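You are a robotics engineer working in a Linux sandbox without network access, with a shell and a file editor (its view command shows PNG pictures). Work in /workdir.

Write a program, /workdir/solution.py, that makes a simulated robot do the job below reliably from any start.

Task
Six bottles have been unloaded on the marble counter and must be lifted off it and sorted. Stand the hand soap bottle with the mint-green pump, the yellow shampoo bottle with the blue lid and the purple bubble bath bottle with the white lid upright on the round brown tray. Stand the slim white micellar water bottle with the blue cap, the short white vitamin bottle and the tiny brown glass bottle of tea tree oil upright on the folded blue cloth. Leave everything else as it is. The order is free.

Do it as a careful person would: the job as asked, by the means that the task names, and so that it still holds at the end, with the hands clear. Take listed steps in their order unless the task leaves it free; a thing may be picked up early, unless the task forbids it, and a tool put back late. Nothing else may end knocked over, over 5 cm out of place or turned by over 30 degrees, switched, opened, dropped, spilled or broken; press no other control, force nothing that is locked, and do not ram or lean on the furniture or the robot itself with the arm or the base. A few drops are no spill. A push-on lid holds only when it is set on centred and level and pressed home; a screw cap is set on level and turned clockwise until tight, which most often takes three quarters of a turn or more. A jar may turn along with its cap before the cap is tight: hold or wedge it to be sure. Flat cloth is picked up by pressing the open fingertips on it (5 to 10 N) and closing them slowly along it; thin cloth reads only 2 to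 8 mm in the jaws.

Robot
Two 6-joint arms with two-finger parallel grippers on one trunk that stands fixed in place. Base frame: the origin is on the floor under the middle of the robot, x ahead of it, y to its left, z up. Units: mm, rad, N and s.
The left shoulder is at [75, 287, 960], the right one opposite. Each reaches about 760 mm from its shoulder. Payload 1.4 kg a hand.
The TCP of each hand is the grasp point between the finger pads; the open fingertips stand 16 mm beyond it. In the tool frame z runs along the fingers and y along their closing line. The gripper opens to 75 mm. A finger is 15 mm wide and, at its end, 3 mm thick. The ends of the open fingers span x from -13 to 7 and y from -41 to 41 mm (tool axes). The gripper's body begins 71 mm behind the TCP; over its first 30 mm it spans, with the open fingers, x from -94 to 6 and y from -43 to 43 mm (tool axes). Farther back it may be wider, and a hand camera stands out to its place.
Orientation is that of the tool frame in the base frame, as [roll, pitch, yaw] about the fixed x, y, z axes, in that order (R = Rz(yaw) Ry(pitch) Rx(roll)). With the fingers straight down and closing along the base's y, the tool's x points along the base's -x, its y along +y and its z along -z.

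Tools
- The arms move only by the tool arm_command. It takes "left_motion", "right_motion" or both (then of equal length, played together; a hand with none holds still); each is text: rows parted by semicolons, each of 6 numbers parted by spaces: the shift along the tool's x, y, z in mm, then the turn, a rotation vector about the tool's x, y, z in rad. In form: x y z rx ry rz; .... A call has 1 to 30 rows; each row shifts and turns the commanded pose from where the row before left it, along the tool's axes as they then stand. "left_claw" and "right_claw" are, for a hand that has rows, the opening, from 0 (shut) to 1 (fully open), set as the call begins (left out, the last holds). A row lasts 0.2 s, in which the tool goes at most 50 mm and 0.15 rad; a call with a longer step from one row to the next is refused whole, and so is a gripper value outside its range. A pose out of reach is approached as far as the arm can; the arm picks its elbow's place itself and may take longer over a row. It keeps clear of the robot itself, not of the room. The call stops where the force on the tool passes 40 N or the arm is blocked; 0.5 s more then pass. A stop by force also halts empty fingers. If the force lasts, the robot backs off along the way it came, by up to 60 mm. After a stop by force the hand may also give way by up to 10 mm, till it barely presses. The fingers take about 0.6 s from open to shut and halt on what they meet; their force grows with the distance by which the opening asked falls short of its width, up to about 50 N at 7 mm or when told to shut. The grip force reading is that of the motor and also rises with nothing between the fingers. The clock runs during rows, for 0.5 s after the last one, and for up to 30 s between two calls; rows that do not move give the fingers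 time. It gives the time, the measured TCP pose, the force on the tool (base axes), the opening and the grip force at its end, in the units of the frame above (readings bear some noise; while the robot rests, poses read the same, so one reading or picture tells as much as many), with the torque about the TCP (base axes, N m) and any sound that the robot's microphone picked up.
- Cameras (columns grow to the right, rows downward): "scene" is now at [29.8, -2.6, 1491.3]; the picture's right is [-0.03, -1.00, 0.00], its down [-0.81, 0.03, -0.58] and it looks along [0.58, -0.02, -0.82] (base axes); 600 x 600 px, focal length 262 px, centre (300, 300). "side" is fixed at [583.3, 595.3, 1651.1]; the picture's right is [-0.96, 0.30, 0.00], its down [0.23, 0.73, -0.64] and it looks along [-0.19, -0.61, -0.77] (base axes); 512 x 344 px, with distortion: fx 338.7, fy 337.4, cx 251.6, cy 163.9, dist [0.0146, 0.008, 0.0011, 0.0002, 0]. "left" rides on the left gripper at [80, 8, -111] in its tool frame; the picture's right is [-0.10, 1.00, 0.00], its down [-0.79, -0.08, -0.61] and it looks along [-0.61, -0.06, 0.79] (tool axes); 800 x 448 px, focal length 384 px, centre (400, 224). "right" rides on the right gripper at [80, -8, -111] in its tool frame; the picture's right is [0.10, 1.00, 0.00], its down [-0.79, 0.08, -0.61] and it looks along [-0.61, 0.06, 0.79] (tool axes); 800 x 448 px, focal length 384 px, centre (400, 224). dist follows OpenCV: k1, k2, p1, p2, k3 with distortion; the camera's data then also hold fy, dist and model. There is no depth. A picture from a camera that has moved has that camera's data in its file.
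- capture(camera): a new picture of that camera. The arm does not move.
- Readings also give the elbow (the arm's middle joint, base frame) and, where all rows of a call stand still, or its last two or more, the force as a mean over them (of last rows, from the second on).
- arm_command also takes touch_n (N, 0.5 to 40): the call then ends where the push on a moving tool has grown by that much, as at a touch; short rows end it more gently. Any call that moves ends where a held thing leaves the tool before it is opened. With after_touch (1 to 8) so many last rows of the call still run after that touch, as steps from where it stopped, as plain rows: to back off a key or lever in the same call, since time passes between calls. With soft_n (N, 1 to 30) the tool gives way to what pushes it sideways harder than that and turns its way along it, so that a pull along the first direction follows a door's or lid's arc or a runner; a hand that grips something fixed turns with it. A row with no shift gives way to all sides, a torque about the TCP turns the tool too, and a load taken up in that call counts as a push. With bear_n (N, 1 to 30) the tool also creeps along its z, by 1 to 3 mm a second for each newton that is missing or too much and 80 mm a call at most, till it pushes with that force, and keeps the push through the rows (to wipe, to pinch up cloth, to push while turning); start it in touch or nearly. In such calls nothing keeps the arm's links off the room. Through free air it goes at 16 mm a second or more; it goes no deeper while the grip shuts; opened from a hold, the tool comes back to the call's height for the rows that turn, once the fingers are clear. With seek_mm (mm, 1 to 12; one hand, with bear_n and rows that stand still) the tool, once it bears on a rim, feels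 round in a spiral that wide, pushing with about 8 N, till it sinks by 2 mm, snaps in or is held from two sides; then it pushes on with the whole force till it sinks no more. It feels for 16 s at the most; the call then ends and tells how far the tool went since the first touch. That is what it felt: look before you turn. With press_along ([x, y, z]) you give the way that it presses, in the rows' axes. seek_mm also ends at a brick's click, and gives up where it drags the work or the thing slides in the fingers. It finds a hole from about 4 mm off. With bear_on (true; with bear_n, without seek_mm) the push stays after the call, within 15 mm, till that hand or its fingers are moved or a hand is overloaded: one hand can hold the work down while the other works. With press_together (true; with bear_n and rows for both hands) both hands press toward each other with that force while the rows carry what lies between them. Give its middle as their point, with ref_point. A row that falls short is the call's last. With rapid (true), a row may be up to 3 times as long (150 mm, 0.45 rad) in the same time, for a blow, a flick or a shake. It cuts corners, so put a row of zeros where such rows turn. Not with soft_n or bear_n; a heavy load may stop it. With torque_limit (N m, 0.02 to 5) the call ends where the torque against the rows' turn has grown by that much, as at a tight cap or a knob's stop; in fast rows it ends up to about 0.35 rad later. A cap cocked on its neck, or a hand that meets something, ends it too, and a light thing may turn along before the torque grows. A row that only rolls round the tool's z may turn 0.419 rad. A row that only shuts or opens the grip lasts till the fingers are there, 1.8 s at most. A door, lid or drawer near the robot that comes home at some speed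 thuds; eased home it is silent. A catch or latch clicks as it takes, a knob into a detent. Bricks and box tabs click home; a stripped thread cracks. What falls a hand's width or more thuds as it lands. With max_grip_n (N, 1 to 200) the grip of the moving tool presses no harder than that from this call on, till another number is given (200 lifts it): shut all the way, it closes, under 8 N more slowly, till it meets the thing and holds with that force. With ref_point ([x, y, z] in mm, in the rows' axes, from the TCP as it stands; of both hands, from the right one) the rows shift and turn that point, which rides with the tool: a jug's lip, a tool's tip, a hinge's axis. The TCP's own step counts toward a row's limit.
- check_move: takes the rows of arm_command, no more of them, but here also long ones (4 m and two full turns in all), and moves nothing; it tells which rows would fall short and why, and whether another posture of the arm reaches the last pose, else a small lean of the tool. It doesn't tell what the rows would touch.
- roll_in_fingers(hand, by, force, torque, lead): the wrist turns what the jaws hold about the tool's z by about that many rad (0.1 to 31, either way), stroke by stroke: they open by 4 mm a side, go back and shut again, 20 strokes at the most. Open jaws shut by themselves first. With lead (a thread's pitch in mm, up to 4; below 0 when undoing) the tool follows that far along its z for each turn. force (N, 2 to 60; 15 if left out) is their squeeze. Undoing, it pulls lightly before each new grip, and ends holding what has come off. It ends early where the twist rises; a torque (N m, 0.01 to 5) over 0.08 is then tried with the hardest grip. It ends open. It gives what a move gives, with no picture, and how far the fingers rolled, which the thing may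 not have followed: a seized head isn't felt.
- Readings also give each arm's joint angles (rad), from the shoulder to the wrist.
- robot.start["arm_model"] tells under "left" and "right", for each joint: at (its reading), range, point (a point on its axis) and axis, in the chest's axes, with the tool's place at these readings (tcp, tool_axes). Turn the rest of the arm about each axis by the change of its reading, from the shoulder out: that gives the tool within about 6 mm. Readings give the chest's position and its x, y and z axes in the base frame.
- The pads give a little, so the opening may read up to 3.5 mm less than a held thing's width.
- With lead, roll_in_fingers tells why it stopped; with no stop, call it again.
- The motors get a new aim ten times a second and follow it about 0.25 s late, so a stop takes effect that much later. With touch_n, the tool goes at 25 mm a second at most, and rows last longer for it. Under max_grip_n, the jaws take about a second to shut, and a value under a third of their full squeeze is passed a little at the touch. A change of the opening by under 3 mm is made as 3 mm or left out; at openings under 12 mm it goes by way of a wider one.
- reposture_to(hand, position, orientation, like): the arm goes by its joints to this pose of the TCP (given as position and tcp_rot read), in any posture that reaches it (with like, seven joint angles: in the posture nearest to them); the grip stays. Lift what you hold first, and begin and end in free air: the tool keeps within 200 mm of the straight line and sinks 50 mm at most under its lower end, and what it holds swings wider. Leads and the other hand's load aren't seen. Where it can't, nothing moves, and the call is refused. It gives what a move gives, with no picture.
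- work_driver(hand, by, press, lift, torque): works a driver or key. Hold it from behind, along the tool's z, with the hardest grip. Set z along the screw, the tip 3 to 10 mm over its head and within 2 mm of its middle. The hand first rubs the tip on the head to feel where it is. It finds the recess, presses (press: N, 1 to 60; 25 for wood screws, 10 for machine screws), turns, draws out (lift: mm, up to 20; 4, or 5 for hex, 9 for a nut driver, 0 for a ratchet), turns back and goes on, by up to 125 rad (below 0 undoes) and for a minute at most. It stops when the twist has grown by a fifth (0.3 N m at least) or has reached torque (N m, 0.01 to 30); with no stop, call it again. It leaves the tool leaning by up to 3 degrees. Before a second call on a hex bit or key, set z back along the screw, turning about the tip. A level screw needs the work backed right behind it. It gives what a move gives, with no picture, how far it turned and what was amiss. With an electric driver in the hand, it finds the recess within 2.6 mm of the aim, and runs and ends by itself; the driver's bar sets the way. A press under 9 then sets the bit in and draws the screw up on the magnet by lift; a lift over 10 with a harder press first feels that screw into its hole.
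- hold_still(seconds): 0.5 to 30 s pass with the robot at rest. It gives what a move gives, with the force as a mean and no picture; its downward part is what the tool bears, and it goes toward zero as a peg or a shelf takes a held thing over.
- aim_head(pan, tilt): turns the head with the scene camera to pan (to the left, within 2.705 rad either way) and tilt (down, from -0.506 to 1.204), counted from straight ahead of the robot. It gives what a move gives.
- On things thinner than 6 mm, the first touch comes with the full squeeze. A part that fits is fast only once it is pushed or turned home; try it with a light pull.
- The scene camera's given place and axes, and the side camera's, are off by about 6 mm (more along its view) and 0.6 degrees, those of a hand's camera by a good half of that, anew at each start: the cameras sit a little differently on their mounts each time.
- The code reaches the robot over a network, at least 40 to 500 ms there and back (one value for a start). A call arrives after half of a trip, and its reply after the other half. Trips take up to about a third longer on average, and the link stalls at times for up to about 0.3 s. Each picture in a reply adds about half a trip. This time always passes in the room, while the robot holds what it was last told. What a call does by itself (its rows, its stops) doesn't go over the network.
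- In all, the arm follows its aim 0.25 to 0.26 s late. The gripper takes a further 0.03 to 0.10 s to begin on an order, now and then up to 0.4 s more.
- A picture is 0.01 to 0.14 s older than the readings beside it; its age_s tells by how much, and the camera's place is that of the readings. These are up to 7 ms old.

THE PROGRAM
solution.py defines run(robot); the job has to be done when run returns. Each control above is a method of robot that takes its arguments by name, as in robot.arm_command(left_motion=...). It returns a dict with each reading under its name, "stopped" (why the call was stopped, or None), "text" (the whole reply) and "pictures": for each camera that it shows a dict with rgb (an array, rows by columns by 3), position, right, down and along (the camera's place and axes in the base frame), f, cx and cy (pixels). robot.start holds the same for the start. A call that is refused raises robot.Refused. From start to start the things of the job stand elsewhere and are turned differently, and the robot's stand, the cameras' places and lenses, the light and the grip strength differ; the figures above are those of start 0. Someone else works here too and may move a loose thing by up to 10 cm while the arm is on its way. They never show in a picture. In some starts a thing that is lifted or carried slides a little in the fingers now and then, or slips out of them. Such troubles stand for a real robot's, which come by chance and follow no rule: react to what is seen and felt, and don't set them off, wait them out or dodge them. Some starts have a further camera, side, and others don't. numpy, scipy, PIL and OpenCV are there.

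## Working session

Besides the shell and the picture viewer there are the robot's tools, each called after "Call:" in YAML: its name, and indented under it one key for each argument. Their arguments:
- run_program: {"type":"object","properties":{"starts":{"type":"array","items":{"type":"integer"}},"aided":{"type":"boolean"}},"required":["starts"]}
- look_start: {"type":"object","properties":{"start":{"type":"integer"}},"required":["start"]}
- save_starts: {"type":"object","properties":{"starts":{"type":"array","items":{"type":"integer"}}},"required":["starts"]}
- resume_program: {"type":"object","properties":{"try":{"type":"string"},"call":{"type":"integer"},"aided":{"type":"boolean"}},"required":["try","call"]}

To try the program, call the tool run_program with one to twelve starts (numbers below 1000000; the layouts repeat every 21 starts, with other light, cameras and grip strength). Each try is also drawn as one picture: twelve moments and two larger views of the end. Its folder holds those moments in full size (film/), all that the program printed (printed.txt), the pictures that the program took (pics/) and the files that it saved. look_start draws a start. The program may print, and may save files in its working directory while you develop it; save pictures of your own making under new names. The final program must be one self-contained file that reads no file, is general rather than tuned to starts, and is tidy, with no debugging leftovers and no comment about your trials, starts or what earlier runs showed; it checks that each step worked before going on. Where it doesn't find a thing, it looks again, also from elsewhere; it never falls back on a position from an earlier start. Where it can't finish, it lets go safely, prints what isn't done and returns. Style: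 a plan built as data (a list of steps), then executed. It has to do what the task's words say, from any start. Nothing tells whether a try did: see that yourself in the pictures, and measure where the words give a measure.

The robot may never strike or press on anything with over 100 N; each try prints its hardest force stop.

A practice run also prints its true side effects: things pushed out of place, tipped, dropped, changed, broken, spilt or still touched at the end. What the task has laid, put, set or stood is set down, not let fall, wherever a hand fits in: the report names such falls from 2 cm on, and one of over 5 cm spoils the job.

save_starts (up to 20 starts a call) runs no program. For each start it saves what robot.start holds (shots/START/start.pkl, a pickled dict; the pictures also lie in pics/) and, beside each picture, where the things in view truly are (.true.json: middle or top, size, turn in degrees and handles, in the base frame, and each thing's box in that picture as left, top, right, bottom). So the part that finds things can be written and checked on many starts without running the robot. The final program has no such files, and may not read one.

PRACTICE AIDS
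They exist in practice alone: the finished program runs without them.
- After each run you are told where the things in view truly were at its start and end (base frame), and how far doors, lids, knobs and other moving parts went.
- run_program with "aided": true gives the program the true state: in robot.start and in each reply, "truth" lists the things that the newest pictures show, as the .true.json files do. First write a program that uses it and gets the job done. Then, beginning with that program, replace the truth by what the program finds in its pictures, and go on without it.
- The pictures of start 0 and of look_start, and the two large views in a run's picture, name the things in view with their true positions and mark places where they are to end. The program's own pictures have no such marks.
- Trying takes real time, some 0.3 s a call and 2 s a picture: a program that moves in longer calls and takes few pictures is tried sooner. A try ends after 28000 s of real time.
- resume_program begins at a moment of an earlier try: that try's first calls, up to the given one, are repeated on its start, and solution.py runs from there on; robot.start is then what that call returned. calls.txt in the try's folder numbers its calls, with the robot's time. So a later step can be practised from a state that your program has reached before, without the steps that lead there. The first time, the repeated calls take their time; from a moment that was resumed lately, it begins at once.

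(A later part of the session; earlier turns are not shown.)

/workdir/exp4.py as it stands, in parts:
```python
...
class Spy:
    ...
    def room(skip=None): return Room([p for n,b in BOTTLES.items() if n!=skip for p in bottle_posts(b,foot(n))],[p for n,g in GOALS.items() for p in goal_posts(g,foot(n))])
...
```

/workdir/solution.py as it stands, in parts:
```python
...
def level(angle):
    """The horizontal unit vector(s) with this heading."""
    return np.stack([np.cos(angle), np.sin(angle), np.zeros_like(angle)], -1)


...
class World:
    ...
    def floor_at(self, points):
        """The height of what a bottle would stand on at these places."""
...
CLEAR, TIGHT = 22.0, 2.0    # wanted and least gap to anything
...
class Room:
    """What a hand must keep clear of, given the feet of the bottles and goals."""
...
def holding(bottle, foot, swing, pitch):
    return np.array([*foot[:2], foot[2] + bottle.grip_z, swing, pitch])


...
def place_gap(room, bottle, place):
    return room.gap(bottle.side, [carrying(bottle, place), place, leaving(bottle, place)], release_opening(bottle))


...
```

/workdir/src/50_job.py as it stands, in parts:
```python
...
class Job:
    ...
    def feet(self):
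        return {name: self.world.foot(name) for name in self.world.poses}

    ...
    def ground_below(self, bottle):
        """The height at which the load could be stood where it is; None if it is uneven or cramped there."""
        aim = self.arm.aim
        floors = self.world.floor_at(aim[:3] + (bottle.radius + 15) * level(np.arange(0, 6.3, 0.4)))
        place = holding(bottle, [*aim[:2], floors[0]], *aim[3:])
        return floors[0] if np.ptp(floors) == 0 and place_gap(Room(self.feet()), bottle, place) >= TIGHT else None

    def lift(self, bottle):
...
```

```bash
cd /workdir && python3 - <<'E'
p='src/50_job.py'; s=open(p).read()
s=s.replace('''        aim = self.arm.aim
        floors = self.world.floor_at(aim[:3] + (bottle.radius + 15) * level(np.arange(0, 6.3, 0.4)))
        place = holding(bottle, [*aim[:2], floors[0]], *aim[3:])
        return floors[0] if np.ptp(floors) == 0 and place_gap(Room(self.feet()), bottle, place) >= TIGHT else None
''','''        aim, room = self.arm.aim, Room(self.feet())
        floors = self.world.floor_at(aim[:3] + (bottle.radius + 15) * level(np.arange(0, 6.3, 0.4)))
        place = holding(bottle, [*aim[:2], floors[0]], *aim[3:])
        gap = min(place_gap(room, bottle, place), room.gap(bottle.side, [place], bottle.grip_width, bottle))
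        return floors[0] if np.ptp(floors) == 0 and gap >= TIGHT else None
''')
open(p,'w').write(s)
E
export OMP_NUM_THREADS=1 OPENBLAS_NUM_THREADS=1; timeout 300 python3 dev/mock.py sm 1 2 3 5; cat src/*.py dev/wrap.py > solution.py
```

```text
1 246 118 least 16 7s [64, 59, 60, 44, 48, 46] slip vitamin; set down (vitamin): the left arm was stopped: left the tool; slip bubble; carry (bubble): the right arm was stopped: left the tool; slide shampoo 16; carry (shampoo): has slid in the jaws; slide shampoo 5; slip shampoo; carry (shampoo): the right arm was stopped: left the tool; slip soap; lift (soap): the right arm was stopped: left the tool; moved soap; approach (soap): has moved; slip soap; carry (soap): the right arm was stopped: left the tool; slide soap 10; slide micellar 7; moved micellar; slide micellar 16; slip micellar; lift (micellar): the left arm was stopped: left the tool; slide micellar 6; OK
2 202 90 least 21 5s [62, 59, 76, 47, 46, 45] slide shampoo 16; slide soap 16; slip soap; carry (soap): the right arm was stopped: left the tool; slide micellar 4; slip oil; carry (oil): the left arm was stopped: left the tool; moved vitamin; approach (vitamin): has moved; slide vitamin 18; carry (vitamin): has slid in the jaws; OK
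3 240 103 least 14 5s [62, 59, 60, 45, 45, 45] slide vitamin 4; slide bubble 16; lift (bubble): has slid in the jaws; moved tray; slide bubble 15; slide shampoo 10; carry (shampoo): has slid in the jaws; slip shampoo; slide shampoo 17; slide shampoo 8; slide oil 7; slide micellar 3; slip micellar; carry (micellar): the left arm was stopped: left the tool; OK
5 274 114 least 17 8s [57, 61, 58, 45, 46, 47] moved tray; carry (shampoo): there is no clear way to its place; slide shampoo 10; slip shampoo; lift (shampoo): the right arm was stopped: left the tool; slide shampoo 15; lift (shampoo): has slid in the jaws; slide shampoo 14; slide bubble 6; slide soap 12; lift (soap): has slid in the jaws; slide soap 4; slide soap 13; slide micellar 14; slip micellar; carry (micellar): the left arm was stopped: left the tool; slide micellar 5; OK
```

Call:
run_program:
  starts: [21,22,23,24,25,26,27,28,29,30,31,32]
  aided: true

```text
start 21: the program ran to its end; ended at 403 s after 263 calls; force stops 0; side effects: none; picture: runs/011_start21/film.png
truly, at the start (base frame, mm): hand soap bottle middle [570.0, -350.0, 867.0], turned -90.0 degrees; round tray top [630.0, -140.0, 804.0], turned -90.0 degrees; junior shampoo bottle middle [439.0, -358.0, 897.0], turned -172.0 degrees; bubble bath bottle middle [436.0, -165.0, 888.0], turned 151.0 degrees; oil dropper bottle middle [430.0, 50.0, 840.0], turned -90.0 degrees; folded cleaning cloth middle [613.0, 137.0, 810.0], turned -63.0 degrees; pill bottle middle [439.0, 168.0, 848.0], turned -32.0 degrees; micellar water bottle middle [464.0, 378.0, 866.0], turned 175.0 degrees; junior shampoo bottle flip lid middle [439.0, -358.0, 1000.0], turned to -0.0 degrees (shut 0.0, open 150.0); lid middle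 [439.0, 168.0, 890.0], turned -32.0 degrees; lid middle [430.0, 50.0, 874.0], turned -90.0 degrees; room lights switch middle [354.0, -598.0, 1200.0], turned to 5.0 degrees (shut -5.0, open 5.0); basin downlight switch middle [440.0, -598.0, 1200.0], turned to 5.0 degrees (shut -5.0, open 5.0); soap pump middle [569.0, -348.0, 976.0], slid to -0.0 (shut 0.0, open 12.0); bubble bath bottle flip lid middle [436.0, -165.0, 980.0], turned to -0.0 degrees (shut 0.0, open 150.0); pump collar middle [570.0, -350.0, 879.0], turned -90.0 degrees
truly, at the end (base frame, mm): hand soap bottle middle [582.0, -154.0, 871.0], turned -68.0 degrees; round tray top [630.0, -140.0, 804.0], turned -90.0 degrees; junior shampoo bottle middle [673.0, -179.0, 901.0], turned -152.0 degrees; bubble bath bottle middle [644.0, -80.0, 892.0], turned 153.0 degrees; oil dropper bottle middle [633.0, 89.0, 860.0], turned -66.0 degrees; folded cleaning cloth middle [616.0, 136.0, 810.0], turned -63.0 degrees; pill bottle middle [657.0, 167.0, 868.0], turned -25.0 degrees; micellar water bottle middle [578.0, 147.0, 887.0], turned 148.0 degrees; room lights switch middle [354.0, -598.0, 1200.0], turned to 5.0 degrees (shut -5.0, open 5.0); basin downlight switch middle [440.0, -598.0, 1200.0], turned to 5.0 degrees (shut -5.0, open 5.0); soap pump middle [581.0, -153.0, 980.0], slid to -0.0 (shut 0.0, open 12.0); pump collar middle [582.0, -154.0, 883.0], turned -68.0 degrees; junior shampoo bottle flip lid middle [672.0, -179.0, 1004.0], turned to -0.0 degrees (shut 0.0, open 150.0); bubble bath bottle flip lid middle [644.0, -80.0, 984.0], turned to -0.0 degrees (shut 0.0, open 150.0); right towel ring middle [298.0, -490.0, 657.0], turned to 0.0 degrees (shut 0.0, open 90.0)
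truly, parts that move: junior shampoo bottle flip lid turns from 0 (shut) to 150 (open) degrees: -0 at the start, -0 to -0 on the way, -0 at the end; room lights switch turns from -5 (shut) to 5 (open) degrees: 5 at the start, 5 to 5 on the way, 5 at the end; basin downlight switch turns from -5 (shut) to 5 (open) degrees: 5 at the start, 5 to 5 on the way, 5 at the end; soap pump slides from 0 (shut) to 12 (open) mm: -0 at the start, -0 to -0 on the way, -0 at the end; bubble bath bottle flip lid turns from 0 (shut) to 150 (open) degrees: -0 at the start, -0 to 0.2 on the way, -0 at the end; right towel ring turns from 0 (shut) to 90 (open) degrees: 0 at the start, 0 to 0 on the way, 0 at the end; top drawer unit drawer slides from 0 (shut) to 333 (open) mm: 0 at the start, 0 to 0 on the way, 0 at the end
All six bottles stand in their places.

start 22: the program ran to its end; ended at 351 s after 278 calls; force stops 0; side effects: none; picture: runs/011_start22/film.png
truly, at the start (base frame, mm): hand soap bottle middle [570.0, -400.0, 867.0], turned -90.0 degrees; round tray top [630.0, -190.0, 804.0], turned -90.0 degrees; junior shampoo bottle middle [430.0, -372.0, 897.0], turned 98.0 degrees; bubble bath bottle middle [424.0, -177.0, 888.0], turned 121.0 degrees; oil dropper bottle middle [430.0, 0.0, 840.0], turned -90.0 degrees; folded cleaning cloth middle [620.0, 70.0, 810.0], turned -90.0 degrees; pill bottle middle [417.0, 201.0, 848.0], turned -67.0 degrees; micellar water bottle middle [563.0, 308.0, 866.0], turned 67.0 degrees; junior shampoo bottle flip lid middle [430.0, -372.0, 1000.0], turned to -0.0 degrees (shut 0.0, open 150.0); lid middle [417.0, 201.0, 890.0], turned -67.0 degrees; lid middle [430.0, 0.0, 874.0], turned -90.0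 degrees; room lights switch middle [354.0, -648.0, 1200.0], turned to 5.0 degrees (shut -5.0, open 5.0); bubble bath bottle flip lid middle [424.0, -177.0, 980.0], turned to -0.0 degrees (shut 0.0, open 150.0); basin downlight switch middle [440.0, -648.0, 1200.0], turned to 5.0 degrees (shut -5.0, open 5.0); soap pump middle [569.0, -398.0, 976.0], slid to -0.0 (shut 0.0, open 12.0); pump collar middle [570.0, -400.0, 879.0], turned -90.0 degrees
truly, at the end (base frame, mm): hand soap bottle middle [576.0, -203.0, 871.0], turned -68.0 degrees; round tray top [630.0, -190.0, 804.0], turned -90.0 degrees; junior shampoo bottle middle [670.0, -237.0, 901.0], turned 115.0 degrees; bubble bath bottle middle [652.0, -132.0, 892.0], turned 118.0 degrees; oil dropper bottle middle [636.0, 20.0, 860.0], turned -67.0 degrees; folded cleaning cloth middle [625.0, 68.0, 810.0], turned -90.0 degrees; pill bottle middle [665.0, 93.0, 868.0], turned -69.0 degrees; micellar water bottle middle [590.0, 82.0, 887.0], turned 44.0 degrees; soap pump middle [574.0, -201.0, 980.0], slid to -0.0 (shut 0.0, open 12.0); pump collar middle [576.0, -203.0, 883.0], turned -68.0 degrees; room lights switch middle [354.0, -648.0, 1200.0], turned to 5.0 degrees (shut -5.0, open 5.0); basin downlight switch middle [440.0, -648.0, 1200.0], turned to 5.0 degrees (shut -5.0, open 5.0); junior shampoo bottle flip lid middle [670.0, -237.0, 1004.0], turned to -0.0 degrees (shut 0.0, open 150.0); bubble bath bottle flip lid middle [652.0, -132.0, 984.0], turned to -0.0 degrees (shut 0.0, open 150.0); round tray middle [630.0, -190.0, 812.0], turned -90.0 degrees
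truly, parts that move: junior shampoo bottle flip lid turns from 0 (shut) to 150 (open) degrees: -0 at the start, -0 to 0.2 on the way, -0 at the end; room lights switch turns from -5 (shut) to 5 (open) degrees: 5 at the start, 5 to 5 on the way, 5 at the end; bubble bath bottle flip lid turns from 0 (shut) to 150 (open) degrees: -0 at the start, -0 to 0.2 on the way, -0 at the end; basin downlight switch turns from -5 (shut) to 5 (open) degrees: 5 at the start, 5 to 5 on the way, 5 at the end; soap pump slides from 0 (shut) to 12 (open) mm: -0 at the start, -0 to -0 on the way, -0 at the end; top drawer unit drawer slides from 0 (shut) to 333 (open) mm: 0 at the start, 0 to 0 on the way, 0 at the end
All six bottles stand in their places.

start 23: the program ran to its end; ended at 347 s after 265 calls; force stops 0; side effects: none; picture: runs/011_start23/film.png
truly, at the start (base frame, mm): hand soap bottle middle [570.0, -350.0, 867.0], turned -90.0 degrees; round tray top [630.0, -140.0, 804.0], turned -90.0 degrees; junior shampoo bottle middle [383.0, -238.0, 897.0], turned 13.0 degrees; bubble bath bottle middle [406.0, -50.0, 888.0], turned 178.0 degrees; oil dropper bottle middle [430.0, 50.0, 840.0], turned -90.0 degrees; folded cleaning cloth middle [624.0, 144.0, 810.0], turned 18.0 degrees; pill bottle middle [400.0, 167.0, 848.0], turned 86.0 degrees; micellar water bottle middle [448.0, 279.0, 866.0], turned -138.0 degrees; bubble bath bottle flip lid middle [406.0, -50.0, 980.0], turned to -0.0 degrees (shut 0.0, open 150.0); lid middle [400.0, 167.0, 890.0], turned 86.0 degrees; lid middle [430.0, 50.0, 874.0], turned -90.0 degrees; junior shampoo bottle flip lid middle [383.0, -238.0, 1000.0], turned to -0.0 degrees (shut 0.0, open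 150.0); lid middle [448.0, 279.0, 927.0], turned -138.0 degrees; soap pump middle [569.0, -348.0, 976.0], slid to -0.0 (shut 0.0, open 12.0); pump collar middle [570.0, -350.0, 879.0], turned -90.0 degrees; right towel ring middle [298.0, -490.0, 657.0], turned to 0.0 degrees (shut 0.0, open 90.0)
truly, at the end (base frame, mm): hand soap bottle middle [580.0, -157.0, 871.0], turned -68.0 degrees; round tray top [630.0, -140.0, 804.0], turned -90.0 degrees; junior shampoo bottle middle [646.0, -85.0, 901.0], turned 23.0 degrees; bubble bath bottle middle [675.0, -178.0, 892.0], turned 153.0 degrees; oil dropper bottle middle [644.0, 98.0, 860.0], turned -74.0 degrees; folded cleaning cloth middle [628.0, 143.0, 810.0], turned 18.0 degrees; pill bottle middle [587.0, 156.0, 868.0], turned 101.0 degrees; micellar water bottle middle [663.0, 177.0, 887.0], turned -146.0 degrees; soap pump middle [579.0, -155.0, 980.0], slid to -0.0 (shut 0.0, open 12.0); pump collar middle [580.0, -157.0, 883.0], turned -68.0 degrees; bubble bath bottle flip lid middle [675.0, -178.0, 984.0], turned to -0.0 degrees (shut 0.0, open 150.0); junior shampoo bottle flip lid middle [646.0, -85.0, 1004.0], turned to -0.0 degrees (shut 0.0, open 150.0); right towel ring middle [298.0, -490.0, 657.0], turned to 0.0 degrees (shut 0.0, open 90.0)
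truly, parts that move: bubble bath bottle flip lid turns from 0 (shut) to 150 (open) degrees: -0 at the start, -0 to -0 on the way, -0 at the end; junior shampoo bottle flip lid turns from 0 (shut) to 150 (open) degrees: -0 at the start, -0 to -0 on the way, -0 at the end; soap pump slides from 0 (shut) to 12 (open) mm: -0 at the start, -0 to -0 on the way, -0 at the end; right towel ring turns from 0 (shut) to 90 (open) degrees: 0 at the start, 0 to 0 on the way, 0 at the end; left linen cupboard door turns from 0 (shut) to 108 (open) degrees: 0 at the start, 0 to 0 on the way, 0 at the end; top drawer unit drawer slides from 0 (shut) to 333 (open) mm: 0 at the start, 0 to 0 on the way, 0 at the end
All six bottles stand in their places.

start 24: the program ran to its end; ended at 472 s after 289 calls; force stops 0; side effects: none; picture: runs/011_start24/film.png
truly, at the start (base frame, mm): hand soap bottle middle [620.0, -300.0, 867.0], turned -90.0 degrees; round tray top [680.0, -90.0, 804.0], turned -90.0 degrees; junior shampoo bottle middle [535.0, -334.0, 897.0], turned -93.0 degrees; bubble bath bottle middle [456.0, -77.0, 888.0], turned -64.0 degrees; oil dropper bottle middle [480.0, 100.0, 840.0], turned -90.0 degrees; folded cleaning cloth middle [689.0, 177.0, 810.0], turned 7.0 degrees; pill bottle middle [475.0, 217.0, 848.0], turned 93.0 degrees; micellar water bottle middle [603.0, 482.0, 866.0], turned 71.0 degrees; lid middle [475.0, 217.0, 890.0], turned 93.0 degrees; room lights switch middle [404.0, -548.0, 1200.0], turned to 5.0 degrees (shut -5.0, open 5.0); lid middle [480.0, 100.0, 874.0], turned -90.0 degrees; junior shampoo bottle flip lid middle [535.0, -334.0, 1000.0], turned to -0.0 degrees (shut 0.0, open 150.0);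 basin downlight switch middle [490.0, -548.0, 1200.0], turned to 5.0 degrees (shut -5.0, open 5.0); bubble bath bottle flip lid middle [456.0, -77.0, 980.0], turned to -0.0 degrees (shut 0.0, open 150.0); right towel ring middle [348.0, -440.0, 657.0], turned to 0.0 degrees (shut 0.0, open 90.0); soap pump middle [619.0, -298.0, 976.0], slid to -0.0 (shut 0.0, open 12.0)
truly, at the end (base frame, mm): hand soap bottle middle [626.0, -111.0, 871.0], turned -71.0 degrees; round tray top [680.0, -90.0, 804.0], turned -90.0 degrees; junior shampoo bottle middle [728.0, -131.0, 901.0], turned -75.0 degrees; bubble bath bottle middle [691.0, -28.0, 892.0], turned -70.0 degrees; oil dropper bottle middle [699.0, 137.0, 860.0], turned -69.0 degrees; folded cleaning cloth middle [691.0, 176.0, 810.0], turned 7.0 degrees; pill bottle middle [722.0, 212.0, 868.0], turned 97.0 degrees; micellar water bottle middle [648.0, 189.0, 887.0], turned 41.0 degrees; room lights switch middle [404.0, -548.0, 1200.0], turned to 5.0 degrees (shut -5.0, open 5.0); basin downlight switch middle [490.0, -548.0, 1200.0], turned to 5.0 degrees (shut -5.0, open 5.0); soap pump middle [625.0, -109.0, 980.0], slid to -0.0 (shut 0.0, open 12.0); pump collar middle [626.0, -111.0, 883.0], turned -71.0 degrees; right towel ring middle [348.0, -440.0, 657.0], turned to 0.0 degrees (shut 0.0, open 90.0)
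truly, parts that move: room lights switch turns from -5 (shut) to 5 (open) degrees: 5 at the start, 5 to 5 on the way, 5 at the end; junior shampoo bottle flip lid turns from 0 (shut) to 150 (open) degrees: -0 at the start, -0 to 0.2 on the way, -0 at the end; basin downlight switch turns from -5 (shut) to 5 (open) degrees: 5 at the start, 5 to 5 on the way, 5 at the end; bubble bath bottle flip lid turns from 0 (shut) to 150 (open) degrees: -0 at the start, -0 to 0.3 on the way, -0 at the end; right towel ring turns from 0 (shut) to 90 (open) degrees: 0 at the start, 0 to 0 on the way, 0 at the end; soap pump slides from 0 (shut) to 12 (open) mm: -0 at the start, -0 to -0 on the way, -0 at the end; top drawer unit drawer slides from 0 (shut) to 333 (open) mm: 0 at the start, 0 to 0 on the way, 0 at the end; left towel ring turns from 0 (shut) to 90 (open) degrees: 0 at the start, 0 to 0 on the way, 0 at the end
withdraw (oil) failed: the bottle does not stand in its place
All six bottles stand in their places.

start 25: the program ran to its end; ended at 489 s after 321 calls; force stops 0; side effects: none; picture: runs/011_start25/film.png
truly, at the start (base frame, mm): hand soap bottle middle [570.0, -400.0, 867.0], turned -90.0 degrees; round tray top [630.0, -190.0, 804.0], turned -90.0 degrees; junior shampoo bottle middle [404.0, -417.0, 897.0], turned -127.0 degrees; bubble bath bottle middle [432.0, -258.0, 888.0], turned 47.0 degrees; oil dropper bottle middle [430.0, 0.0, 840.0], turned -90.0 degrees; folded cleaning cloth middle [641.0, 166.0, 810.0], turned -13.0 degrees; pill bottle middle [401.0, 143.0, 848.0], turned -91.0 degrees; micellar water bottle middle [488.0, 210.0, 866.0], turned -105.0 degrees; junior shampoo bottle flip lid middle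 [404.0, -417.0, 1000.0], turned to -0.0 degrees (shut 0.0, open 150.0); lid middle [401.0, 143.0, 890.0], turned -91.0 degrees; lid middle [430.0, 0.0, 874.0], turned -90.0 degrees; room lights switch middle [354.0, -648.0, 1200.0], turned to 5.0 degrees (shut -5.0, open 5.0); lid middle [488.0, 210.0, 927.0], turned -105.0 degrees; bubble bath bottle flip lid middle [432.0, -258.0, 980.0], turned to -0.0 degrees (shut 0.0, open 150.0); basin downlight switch middle [440.0, -648.0, 1200.0], turned to 5.0 degrees (shut -5.0, open 5.0); soap pump middle [569.0, -398.0, 976.0], slid to -0.0 (shut 0.0, open 12.0)
truly, at the end (base frame, mm): hand soap bottle middle [583.0, -200.0, 871.0], turned -68.0 degrees; round tray top [630.0, -190.0, 804.0], turned -90.0 degrees; junior shampoo bottle middle [679.0, -237.0, 901.0], turned -102.0 degrees; bubble bath bottle middle [661.0, -133.0, 892.0], turned 68.0 degrees; oil dropper bottle middle [606.0, 174.0, 860.0], turned -61.0 degrees; folded cleaning cloth middle [645.0, 165.0, 810.0], turned -14.0 degrees; pill bottle middle [665.0, 118.0, 868.0], turned -64.0 degrees; micellar water bottle middle [684.0, 196.0, 887.0], turned -103.0 degrees; soap pump middle [582.0, -199.0, 980.0], slid to -0.0 (shut 0.0, open 12.0); pump collar middle [583.0, -200.0, 883.0], turned -68.0 degrees; room lights switch middle [354.0, -648.0, 1200.0], turned to 5.0 degrees (shut -5.0, open 5.0); basin downlight switch middle [440.0, -648.0, 1200.0], turned to 5.0 degrees (shut -5.0, open 5.0); junior shampoo bottle flip lid middle [679.0, -237.0, 1004.0], turned to -0.0 degrees (shut 0.0, open 150.0); bubble bath bottle flip lid middle [661.0, -133.0, 984.0], turned to -0.0 degrees (shut 0.0, open 150.0); round tray middle [630.0, -190.0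, 812.0], turned -90.0 degrees
truly, parts that move: junior shampoo bottle flip lid turns from 0 (shut) to 150 (open) degrees: -0 at the start, -0 to 0.2 on the way, -0 at the end; room lights switch turns from -5 (shut) to 5 (open) degrees: 5 at the start, 5 to 5 on the way, 5 at the end; bubble bath bottle flip lid turns from 0 (shut) to 150 (open) degrees: -0 at the start, -0 to 0.2 on the way, -0 at the end; basin downlight switch turns from -5 (shut) to 5 (open) degrees: 5 at the start, 5 to 5 on the way, 5 at the end; soap pump slides from 0 (shut) to 12 (open) mm: -0 at the start, -0 to -0 on the way, -0 at the end; right towel ring turns from 0 (shut) to 90 (open) degrees: 0 at the start, 0 to 0 on the way, 0 at the end; top drawer unit drawer slides from 0 (shut) to 333 (open) mm: 0 at the start, 0 to 0 on the way, 0 at the end
lift (bubble) failed: the right arm was stopped: stopped in row 7 (right hand): the held thing left the tool; the commanded pose is now the measured one
lift (bubble) failed: the right arm was stopped: stopped in row 6 (right hand): the held thing left the tool; the commanded pose is now the measured one
All six bottles stand in their places.

start 26: the program ran to its end; ended at 430 s after 303 calls; force stops 0; side effects: none; picture: runs/011_start26/film.png
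truly, at the start (base frame, mm): hand soap bottle middle [570.0, -300.0, 867.0], turned -90.0 degrees; round tray top [630.0, -90.0, 804.0], turned -90.0 degrees; junior shampoo bottle middle [441.0, -279.0, 897.0], turned -19.0 degrees; bubble bath bottle middle [437.0, 27.0, 888.0], turned -77.0 degrees; oil dropper bottle middle [430.0, 100.0, 840.0], turned -90.0 degrees; folded cleaning cloth middle [627.0, 170.0, 810.0], turned -94.0 degrees; pill bottle middle [400.0, 177.0, 848.0], turned 49.0 degrees; micellar water bottle middle [569.0, 336.0, 866.0], turned 51.0 degrees; bubble bath bottle flip lid middle [437.0, 27.0, 980.0], turned to -0.0 degrees (shut 0.0, open 150.0); lid middle [400.0, 177.0, 890.0], turned 49.0 degrees; lid middle [430.0, 100.0, 874.0], turned -90.0 degrees; junior shampoo bottle flip lid middle [441.0, -279.0, 1000.0], turned to -0.0 degrees (shut 0.0, open 150.0); soap pump middle [569.0, -298.0, 976.0], slid to -0.0 (shut 0.0, open 12.0); pump collar middle [570.0, -300.0, 879.0], turned -90.0 degrees; right towel ring middle [298.0, -440.0, 657.0], turned to 0.0 degrees (shut 0.0, open 90.0); lid middle [569.0, 336.0, 927.0], turned 51.0 degrees
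truly, at the end (base frame, mm): hand soap bottle middle [581.0, -108.0, 871.0], turned -64.0 degrees; round tray top [630.0, -90.0, 804.0], turned -90.0 degrees; junior shampoo bottle middle [643.0, -33.0, 901.0], turned -1.0 degrees; bubble bath bottle middle [680.0, -131.0, 892.0], turned -102.0 degrees; oil dropper bottle middle [594.0, 176.0, 860.0], turned -75.0 degrees; folded cleaning cloth middle [632.0, 169.0, 810.0], turned -94.0 degrees; pill bottle middle [642.0, 124.0, 868.0], turned 109.0 degrees; micellar water bottle middle [669.0, 202.0, 887.0], turned 38.0 degrees; soap pump middle [580.0, -106.0, 980.0], slid to -0.0 (shut 0.0, open 12.0); pump collar middle [581.0, -108.0, 883.0], turned -64.0 degrees; right towel ring middle [298.0, -440.0, 657.0], turned to 0.0 degrees (shut 0.0, open 90.0); bubble bath bottle flip lid middle [680.0, -131.0, 984.0], turned to -0.0 degrees (shut 0.0, open 150.0)
truly, parts that move: bubble bath bottle flip lid turns from 0 (shut) to 150 (open) degrees: -0 at the start, -0 to 0.1 on the way, -0 at the end; junior shampoo bottle flip lid turns from 0 (shut) to 150 (open) degrees: -0 at the start, -0 to 0.2 on the way, -0 at the end; soap pump slides from 0 (shut) to 12 (open) mm: -0 at the start, -0 to -0 on the way, -0 at the end; right towel ring turns from 0 (shut) to 90 (open) degrees: 0 at the start, 0 to 0 on the way, 0 at the end; left linen cupboard door turns from 0 (shut) to 108 (open) degrees: 0 at the start, 0 to 0 on the way, 0 at the end; top drawer unit drawer slides from 0 (shut) to 333 (open) mm: 0 at the start, 0 to 0 on the way, 0 at the end; basin downlight switch turns from -5 (shut) to 5 (open) degrees: 5 at the start, 5 to 5 on the way, 5 at the end
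lift (vitamin) failed: the bottle has slid in the jaws
All six bottles stand in their places.

start 27: the program ran to its end; ended at 351 s after 270 calls; force stops 0; side effects: none; picture: runs/011_start27/film.png
truly, at the start (base frame, mm): hand soap bottle middle [570.0, -350.0, 867.0], turned -90.0 degrees; round tray top [630.0, -140.0, 804.0], turned -90.0 degrees; junior shampoo bottle middle [457.0, -337.0, 897.0], turned -141.0 degrees; bubble bath bottle middle [414.0, -170.0, 888.0], turned 161.0 degrees; oil dropper bottle middle [430.0, 50.0, 840.0], turned -90.0 degrees; folded cleaning cloth middle [626.0, 207.0, 810.0], turned 144.0 degrees; pill bottle middle [407.0, 233.0, 848.0], turned -31.0 degrees; micellar water bottle middle [497.0, 376.0, 866.0], turned 135.0 degrees; junior shampoo bottle flip lid middle [457.0, -337.0, 1000.0], turned to -0.0 degrees (shut 0.0, open 150.0); lid middle [407.0, 233.0, 890.0], turned -31.0 degrees; lid middle [430.0, 50.0, 874.0], turned -90.0 degrees; bubble bath bottle flip lid middle [414.0, -170.0, 980.0], turned to -0.0 degrees (shut 0.0, open 150.0); soap pump middle [569.0, -348.0, 976.0], slid to -0.0 (shut 0.0, open 12.0); pump collar middle [570.0, -350.0, 879.0], turned -90.0 degrees; right towel ring middle [298.0, -490.0, 657.0], turned to 0.0 degrees (shut 0.0, open 90.0); lid middle [497.0, 376.0, 927.0], turned 135.0 degrees
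truly, at the end (base frame, mm): hand soap bottle middle [578.0, -154.0, 871.0], turned -68.0 degrees; round tray top [630.0, -140.0, 804.0], turned -90.0 degrees; junior shampoo bottle middle [682.0, -182.0, 901.0], turned -124.0 degrees; bubble bath bottle middle [647.0, -77.0, 892.0], turned 161.0 degrees; oil dropper bottle middle [648.0, 160.0, 860.0], turned -69.0 degrees; folded cleaning cloth middle [631.0, 206.0, 810.0], turned 144.0 degrees; pill bottle middle [663.0, 238.0, 868.0], turned -15.0 degrees; micellar water bottle middle [589.0, 209.0, 887.0], turned 116.0 degrees; soap pump middle [577.0, -153.0, 980.0], slid to -0.0 (shut 0.0, open 12.0); pump collar middle [578.0, -154.0, 883.0], turned -68.0 degrees; junior shampoo bottle flip lid middle [682.0, -182.0, 1004.0], turned to -0.0 degrees (shut 0.0, open 150.0); lid middle [589.0, 209.0, 948.0], turned 116.0 degrees; bubble bath bottle flip lid middle [647.0, -77.0, 984.0], turned to -0.0 degrees (shut 0.0, open 150.0); right towel ring middle [298.0, -490.0, 657.0], turned to 0.0 degrees (shut 0.0, open 90.0)
truly, parts that move: junior shampoo bottle flip lid turns from 0 (shut) to 150 (open) degrees: -0 at the start, -0 to -0 on the way, -0 at the end; bubble bath bottle flip lid turns from 0 (shut) to 150 (open) degrees: -0 at the start, -0 to -0 on the way, -0 at the end; soap pump slides from 0 (shut) to 12 (open) mm: -0 at the start, -0 to -0 on the way, -0 at the end; right towel ring turns from 0 (shut) to 90 (open) degrees: 0 at the start, 0 to 0 on the way, 0 at the end; top drawer unit drawer slides from 0 (shut) to 333 (open) mm: 0 at the start, 0 to 0 on the way, 0 at the end
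All six bottles stand in their places.

start 28: the program ran to its end; ended at 350 s after 264 calls; force stops 0; side effects: none; picture: runs/011_start28/film.png
truly, at the start (base frame, mm): hand soap bottle middle [570.0, -400.0, 867.0], turned -90.0 degrees; round tray top [630.0, -190.0, 804.0], turned -90.0 degrees; junior shampoo bottle middle [445.0, -395.0, 897.0], turned -83.0 degrees; bubble bath bottle middle [414.0, -232.0, 888.0], turned -17.0 degrees; oil dropper bottle middle [430.0, 0.0, 840.0], turned -90.0 degrees; folded cleaning cloth middle [631.0, 79.0, 810.0], turned -86.0 degrees; pill bottle middle [401.0, 250.0, 848.0], turned -126.0 degrees; micellar water bottle middle [550.0, 290.0, 866.0], turned 92.0 degrees; junior shampoo bottle flip lid middle [445.0, -395.0, 1000.0], turned to -0.0 degrees (shut 0.0, open 150.0); lid middle [430.0, 0.0, 874.0], turned -90.0 degrees; lid middle [401.0, 250.0, 890.0], turned -126.0 degrees; room lights switch middle [354.0, -648.0, 1200.0], turned to 5.0 degrees (shut -5.0, open 5.0); bubble bath bottle flip lid middle [414.0, -232.0, 980.0], turned to -0.0 degrees (shut 0.0, open 150.0); basin downlight switch middle [440.0, -648.0, 1200.0], turned to 5.0 degrees (shut -5.0, open 5.0); soap pump middle [569.0, -398.0, 976.0], slid to -0.0 (shut 0.0, open 12.0); pump collar middle [570.0, -400.0, 879.0], turned -90.0 degrees
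truly, at the end (base frame, mm): hand soap bottle middle [580.0, -201.0, 871.0], turned -68.0 degrees; round tray top [630.0, -190.0, 804.0], turned -90.0 degrees; junior shampoo bottle middle [675.0, -236.0, 901.0], turned -64.0 degrees; bubble bath bottle middle [645.0, -134.0, 892.0], turned -11.0 degrees; oil dropper bottle middle [677.0, 102.0, 860.0], turned -66.0 degrees; folded cleaning cloth middle [638.0, 76.0, 810.0], turned -83.0 degrees; pill bottle middle [598.0, 89.0, 868.0], turned -121.0 degrees; micellar water bottle middle [650.0, 28.0, 887.0], turned 86.0 degrees; soap pump middle [578.0, -199.0, 980.0], slid to -0.0 (shut 0.0, open 12.0); pump collar middle [580.0, -201.0, 883.0], turned -68.0 degrees; room lights switch middle [354.0, -648.0, 1200.0], turned to 5.0 degrees (shut -5.0, open 5.0); basin downlight switch middle [440.0, -648.0, 1200.0], turned to 5.0 degrees (shut -5.0, open 5.0); junior shampoo bottle flip lid middle [674.0, -236.0, 1004.0], turned to -0.0 degrees (shut 0.0, open 150.0); bubble bath bottle flip lid middle [645.0, -134.0, 984.0], turned to -0.0 degrees (shut 0.0, open 150.0); round tray middle [630.0, -190.0, 812.0], turned -90.0 degrees
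truly, parts that move: junior shampoo bottle flip lid turns from 0 (shut) to 150 (open) degrees: -0 at the start, -0 to 0.2 on the way, -0 at the end; room lights switch turns from -5 (shut) to 5 (open) degrees: 5 at the start, 5 to 5 on the way, 5 at the end; bubble bath bottle flip lid turns from 0 (shut) to 150 (open) degrees: -0 at the start, -0 to -0 on the way, -0 at the end; basin downlight switch turns from -5 (shut) to 5 (open) degrees: 5 at the start, 5 to 5 on the way, 5 at the end; soap pump slides from 0 (shut) to 12 (open) mm: -0 at the start, -0 to -0 on the way, -0 at the end; top drawer unit drawer slides from 0 (shut) to 333 (open) mm: 0 at the start, 0 to 0 on the way, 0 at the end
All six bottles stand in their places.

start 29: the program ran to its end; ended at 404 s after 303 calls; force stops 0; side effects: none; picture: runs/011_start29/film.png
truly, at the start (base frame, mm): hand soap bottle middle [570.0, -300.0, 867.0], turned -90.0 degrees; round tray top [630.0, -90.0, 804.0], turned -90.0 degrees; junior shampoo bottle middle [427.0, -215.0, 897.0], turned 37.0 degrees; bubble bath bottle middle [449.0, -13.0, 888.0], turned 103.0 degrees; oil dropper bottle middle [430.0, 100.0, 840.0], turned -90.0 degrees; folded cleaning cloth middle [645.0, 177.0, 810.0], turned 88.0 degrees; pill bottle middle [488.0, 139.0, 848.0], turned 179.0 degrees; micellar water bottle middle [417.0, 291.0, 866.0], turned -25.0 degrees; lid middle [430.0, 100.0, 874.0], turned -90.0 degrees; bubble bath bottle flip lid middle [449.0, -13.0, 980.0], turned to -0.0 degrees (shut 0.0, open 150.0); lid middle [417.0, 291.0, 927.0], turned -25.0 degrees; basin downlight switch middle [440.0, -548.0, 1200.0], turned to 5.0 degrees (shut -5.0, open 5.0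); lid middle [488.0, 139.0, 890.0], turned 179.0 degrees; junior shampoo bottle flip lid middle [427.0, -215.0, 1000.0], turned to -0.0 degrees (shut 0.0, open 150.0); soap pump middle [569.0, -298.0, 976.0], slid to -0.0 (shut 0.0, open 12.0); pump collar middle [570.0, -300.0, 879.0], turned -90.0 degrees
truly, at the end (base frame, mm): hand soap bottle middle [579.0, -112.0, 871.0], turned -70.0 degrees; round tray top [630.0, -90.0, 804.0], turned -90.0 degrees; junior shampoo bottle middle [642.0, -36.0, 901.0], turned 48.0 degrees; bubble bath bottle middle [683.0, -127.0, 892.0], turned 82.0 degrees; oil dropper bottle middle [655.0, 134.0, 860.0], turned -78.0 degrees; folded cleaning cloth middle [648.0, 176.0, 810.0], turned 89.0 degrees; pill bottle middle [596.0, 187.0, 868.0], turned -173.0 degrees; micellar water bottle middle [674.0, 212.0, 887.0], turned -30.0 degrees; basin downlight switch middle [440.0, -548.0, 1200.0], turned to 5.0 degrees (shut -5.0, open 5.0); soap pump middle [577.0, -110.0, 980.0], slid to -0.0 (shut 0.0, open 12.0); pump collar middle [579.0, -112.0, 883.0], turned -70.0 degrees; bubble bath bottle flip lid middle [683.0, -127.0, 984.0], turned to -0.0 degrees (shut 0.0, open 150.0); lid middle [596.0, 187.0, 911.0], turned -173.0 degrees; junior shampoo bottle flip lid middle [642.0, -36.0, 1004.0], turned to -0.0 degrees (shut 0.0, open 150.0)
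truly, parts that move: bubble bath bottle flip lid turns from 0 (shut) to 150 (open) degrees: -0 at the start, -0 to 0.1 on the way, -0 at the end; basin downlight switch turns from -5 (shut) to 5 (open) degrees: 5 at the start, 5 to 5 on the way, 5 at the end; junior shampoo bottle flip lid turns from 0 (shut) to 150 (open) degrees: -0 at the start, -0 to 0.3 on the way, -0 at the end; soap pump slides from 0 (shut) to 12 (open) mm: -0 at the start, -0 to -0 on the way, -0 at the end; right towel ring turns from 0 (shut) to 90 (open) degrees: 0 at the start, 0 to 0 on the way, 0 at the end; left linen cupboard door turns from 0 (shut) to 108 (open) degrees: 0 at the start, 0 to 0 on the way, 0 at the end; top drawer unit drawer slides from 0 (shut) to 333 (open) mm: 0 at the start, 0 to 0 on the way, 0 at the end
All six bottles stand in their places.

start 30: the program ran to its end; ended at 349 s after 273 calls; force stops 0; side effects: none; picture: runs/011_start30/film.png
truly, at the start (base frame, mm): hand soap bottle middle [620.0, -350.0, 867.0], turned -90.0 degrees; round tray top [680.0, -140.0, 804.0], turned -90.0 degrees; junior shampoo bottle middle [437.0, -304.0, 897.0], turned 149.0 degrees; bubble bath bottle middle [432.0, -47.0, 888.0], turned 177.0 degrees; oil dropper bottle middle [480.0, 50.0, 840.0], turned -90.0 degrees; folded cleaning cloth middle [659.0, 132.0, 810.0], turned -9.0 degrees; pill bottle middle [474.0, 209.0, 848.0], turned -155.0 degrees; micellar water bottle middle [623.0, 419.0, 866.0], turned 141.0 degrees; bubble bath bottle flip lid middle [432.0, -47.0, 980.0], turned to -0.0 degrees (shut 0.0, open 150.0); junior shampoo bottle flip lid middle [437.0, -304.0, 1000.0], turned to -0.0 degrees (shut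 0.0, open 150.0); room lights switch middle [404.0, -598.0, 1200.0], turned to 5.0 degrees (shut -5.0, open 5.0); lid middle [480.0, 50.0, 874.0], turned -90.0 degrees; lid middle [474.0, 209.0, 890.0], turned -155.0 degrees; basin downlight switch middle [490.0, -598.0, 1200.0], turned to 5.0 degrees (shut -5.0, open 5.0); right towel ring middle [348.0, -490.0, 657.0], turned to 0.0 degrees (shut 0.0, open 90.0); soap pump middle [619.0, -348.0, 976.0], slid to -0.0 (shut 0.0, open 12.0)
truly, at the end (base frame, mm): hand soap bottle middle [625.0, -157.0, 871.0], turned -71.0 degrees; round tray top [680.0, -140.0, 804.0], turned -90.0 degrees; junior shampoo bottle middle [695.0, -83.0, 901.0], turned 168.0 degrees; bubble bath bottle middle [719.0, -183.0, 892.0], turned 152.0 degrees; oil dropper bottle middle [681.0, 85.0, 860.0], turned -68.0 degrees; folded cleaning cloth middle [666.0, 130.0, 810.0], turned -8.0 degrees; pill bottle middle [699.0, 162.0, 868.0], turned -153.0 degrees; micellar water bottle middle [629.0, 141.0, 887.0], turned 116.0 degrees; room lights switch middle [404.0, -598.0, 1200.0], turned to 5.0 degrees (shut -5.0, open 5.0); basin downlight switch middle [490.0, -598.0, 1200.0], turned to 5.0 degrees (shut -5.0, open 5.0); soap pump middle [624.0, -156.0, 980.0], slid to -0.0 (shut 0.0, open 12.0); pump collar middle [625.0, -157.0, 883.0], turned -71.0 degrees; right towel ring middle [348.0, -490.0, 657.0], turned to 0.0 degrees (shut 0.0, open 90.0)
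truly, parts that move: bubble bath bottle flip lid turns from 0 (shut) to 150 (open) degrees: -0 at the start, -0 to 0.1 on the way, -0 at the end; junior shampoo bottle flip lid turns from 0 (shut) to 150 (open) degrees: -0 at the start, -0 to -0 on the way, -0 at the end; room lights switch turns from -5 (shut) to 5 (open) degrees: 5 at the start, 5 to 5 on the way, 5 at the end; basin downlight switch turns from -5 (shut) to 5 (open) degrees: 5 at the start, 5 to 5 on the way, 5 at the end; right towel ring turns from 0 (shut) to 90 (open) degrees: 0 at the start, 0 to 0 on the way, 0 at the end; soap pump slides from 0 (shut) to 12 (open) mm: -0 at the start, -0 to -0 on the way, -0 at the end; top drawer unit drawer slides from 0 (shut) to 333 (open) mm: 0 at the start, 0 to 0 on the way, 0 at the end
All six bottles stand in their places.

start 31: the program ran to its end; ended at 364 s after 276 calls; force stops 0; side effects: none; picture: runs/011_start31/film.png
truly, at the start (base frame, mm): hand soap bottle middle [620.0, -400.0, 867.0], turned -90.0 degrees; round tray top [680.0, -190.0, 804.0], turned -90.0 degrees; junior shampoo bottle middle [530.0, -443.0, 897.0], turned -111.0 degrees; bubble bath bottle middle [438.0, -145.0, 888.0], turned 105.0 degrees; oil dropper bottle middle [480.0, 0.0, 840.0], turned -90.0 degrees; folded cleaning cloth middle [685.0, 74.0, 810.0], turned -105.0 degrees; pill bottle middle [432.0, 176.0, 848.0], turned -117.0 degrees; micellar water bottle middle [574.0, 240.0, 866.0], turned -58.0 degrees; lid middle [432.0, 176.0, 890.0], turned -117.0 degrees; lid middle [480.0, 0.0, 874.0], turned -90.0 degrees; room lights switch middle [404.0, -648.0, 1200.0], turned to 5.0 degrees (shut -5.0, open 5.0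); bubble bath bottle flip lid middle [438.0, -145.0, 980.0], turned to -0.0 degrees (shut 0.0, open 150.0); junior shampoo bottle flip lid middle [530.0, -443.0, 1000.0], turned to -0.0 degrees (shut 0.0, open 150.0); basin downlight switch middle [490.0, -648.0, 1200.0], turned to 5.0 degrees (shut -5.0, open 5.0); lid middle [574.0, 240.0, 927.0], turned -58.0 degrees; right towel ring middle [348.0, -540.0, 657.0], turned to 0.0 degrees (shut 0.0, open 90.0)
truly, at the end (base frame, mm): hand soap bottle middle [625.0, -201.0, 871.0], turned -69.0 degrees; round tray top [680.0, -190.0, 804.0], turned -90.0 degrees; junior shampoo bottle middle [720.0, -239.0, 901.0], turned -89.0 degrees; bubble bath bottle middle [698.0, -133.0, 892.0], turned 98.0 degrees; oil dropper bottle middle [653.0, 85.0, 860.0], turned -74.0 degrees; folded cleaning cloth middle [690.0, 72.0, 810.0], turned -105.0 degrees; pill bottle middle [727.0, 97.0, 868.0], turned -115.0 degrees; micellar water bottle middle [700.0, 26.0, 887.0], turned -64.0 degrees; soap pump middle [624.0, -200.0, 980.0], slid to -0.0 (shut 0.0, open 12.0); room lights switch middle [404.0, -648.0, 1200.0], turned to 5.0 degrees (shut -5.0, open 5.0); pump collar middle [625.0, -201.0, 883.0], turned -69.0 degrees; basin downlight switch middle [490.0, -648.0, 1200.0], turned to 5.0 degrees (shut -5.0, open 5.0); junior shampoo bottle flip lid middle [720.0, -239.0, 1004.0], turned to -0.0 degrees (shut 0.0, open 150.0)
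truly, parts that move: room lights switch turns from -5 (shut) to 5 (open) degrees: 5 at the start, 5 to 5 on the way, 5 at the end; bubble bath bottle flip lid turns from 0 (shut) to 150 (open) degrees: -0 at the start, -0 to 0.2 on the way, -0 at the end; junior shampoo bottle flip lid turns from 0 (shut) to 150 (open) degrees: -0 at the start, -0 to 0.1 on the way, -0 at the end; basin downlight switch turns from -5 (shut) to 5 (open) degrees: 5 at the start, 5 to 5 on the way, 5 at the end; right towel ring turns from 0 (shut) to 90 (open) degrees: 0 at the start, 0 to 0 on the way, 0 at the end; soap pump slides from 0 (shut) to 12 (open) mm: -0 at the start, -0 to -0 on the way, -0 at the end; top drawer unit drawer slides from 0 (shut) to 333 (open) mm: 0 at the start, 0 to 0 on the way, 0 at the end
All six bottles stand in their places.

start 32: the program ran to its end; ended at 394 s after 266 calls; force stops 0; side effects: none; picture: runs/011_start32/film.png
truly, at the start (base frame, mm): hand soap bottle middle [570.0, -350.0, 867.0], turned -90.0 degrees; round tray top [630.0, -140.0, 804.0], turned -90.0 degrees; junior shampoo bottle middle [404.0, -331.0, 897.0], turned 26.0 degrees; bubble bath bottle middle [432.0, -189.0, 888.0], turned 120.0 degrees; oil dropper bottle middle [430.0, 50.0, 840.0], turned -90.0 degrees; folded cleaning cloth middle [619.0, 151.0, 810.0], turned 50.0 degrees; pill bottle middle [471.0, 328.0, 848.0], turned 15.0 degrees; micellar water bottle middle [556.0, 367.0, 866.0], turned -46.0 degrees; junior shampoo bottle flip lid middle [404.0, -331.0, 1000.0], turned to -0.0 degrees (shut 0.0, open 150.0); lid middle [430.0, 50.0, 874.0], turned -90.0 degrees; lid middle [471.0, 328.0, 890.0], turned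 15.0 degrees; basin downlight switch middle [440.0, -598.0, 1200.0], turned to 5.0 degrees (shut -5.0, open 5.0); bubble bath bottle flip lid middle [432.0, -189.0, 980.0], turned to -0.0 degrees (shut 0.0, open 150.0); soap pump middle [569.0, -348.0, 976.0], slid to -0.0 (shut 0.0, open 12.0); pump collar middle [570.0, -350.0, 879.0], turned -90.0 degrees; lid middle [556.0, 367.0, 927.0], turned -46.0 degrees
truly, at the end (base frame, mm): hand soap bottle middle [579.0, -157.0, 871.0], turned -69.0 degrees; round tray top [630.0, -140.0, 804.0], turned -90.0 degrees; junior shampoo bottle middle [672.0, -185.0, 901.0], turned 43.0 degrees; bubble bath bottle middle [645.0, -83.0, 892.0], turned 124.0 degrees; oil dropper bottle middle [637.0, 105.0, 860.0], turned -64.0 degrees; folded cleaning cloth middle [625.0, 149.0, 810.0], turned 52.0 degrees; pill bottle middle [657.0, 184.0, 868.0], turned 2.0 degrees; micellar water bottle middle [581.0, 162.0, 887.0], turned -69.0 degrees; soap pump middle [578.0, -155.0, 980.0], slid to -0.0 (shut 0.0, open 12.0); basin downlight switch middle [440.0, -598.0, 1200.0], turned to 5.0 degrees (shut -5.0, open 5.0); pump collar middle [579.0, -157.0, 883.0], turned -69.0 degrees; junior shampoo bottle flip lid middle [673.0, -185.0, 1004.0], turned to -0.0 degrees (shut 0.0, open 150.0); bubble bath bottle flip lid middle [645.0, -83.0, 984.0], turned to -0.0 degrees (shut 0.0, open 150.0); lid middle [581.0, 162.0, 948.0], turned -69.0 degrees; right towel ring middle [298.0, -490.0, 657.0], turned to 0.0 degrees (shut 0.0, open 90.0)
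truly, parts that move: junior shampoo bottle flip lid turns from 0 (shut) to 150 (open) degrees: -0 at the start, -0 to -0 on the way, -0 at the end; basin downlight switch turns from -5 (shut) to 5 (open) degrees: 5 at the start, 5 to 5 on the way, 5 at the end; bubble bath bottle flip lid turns from 0 (shut) to 150 (open) degrees: -0 at the start, -0 to 0.2 on the way, -0 at the end; soap pump slides from 0 (shut) to 12 (open) mm: -0 at the start, -0 to -0 on the way, -0 at the end; right towel ring turns from 0 (shut) to 90 (open) degrees: 0 at the start, 0 to 0 on the way, 0 at the end; top drawer unit drawer slides from 0 (shut) to 333 (open) mm: 0 at the start, 0 to 0 on the way, 0 at the end
All six bottles stand in their places.
```

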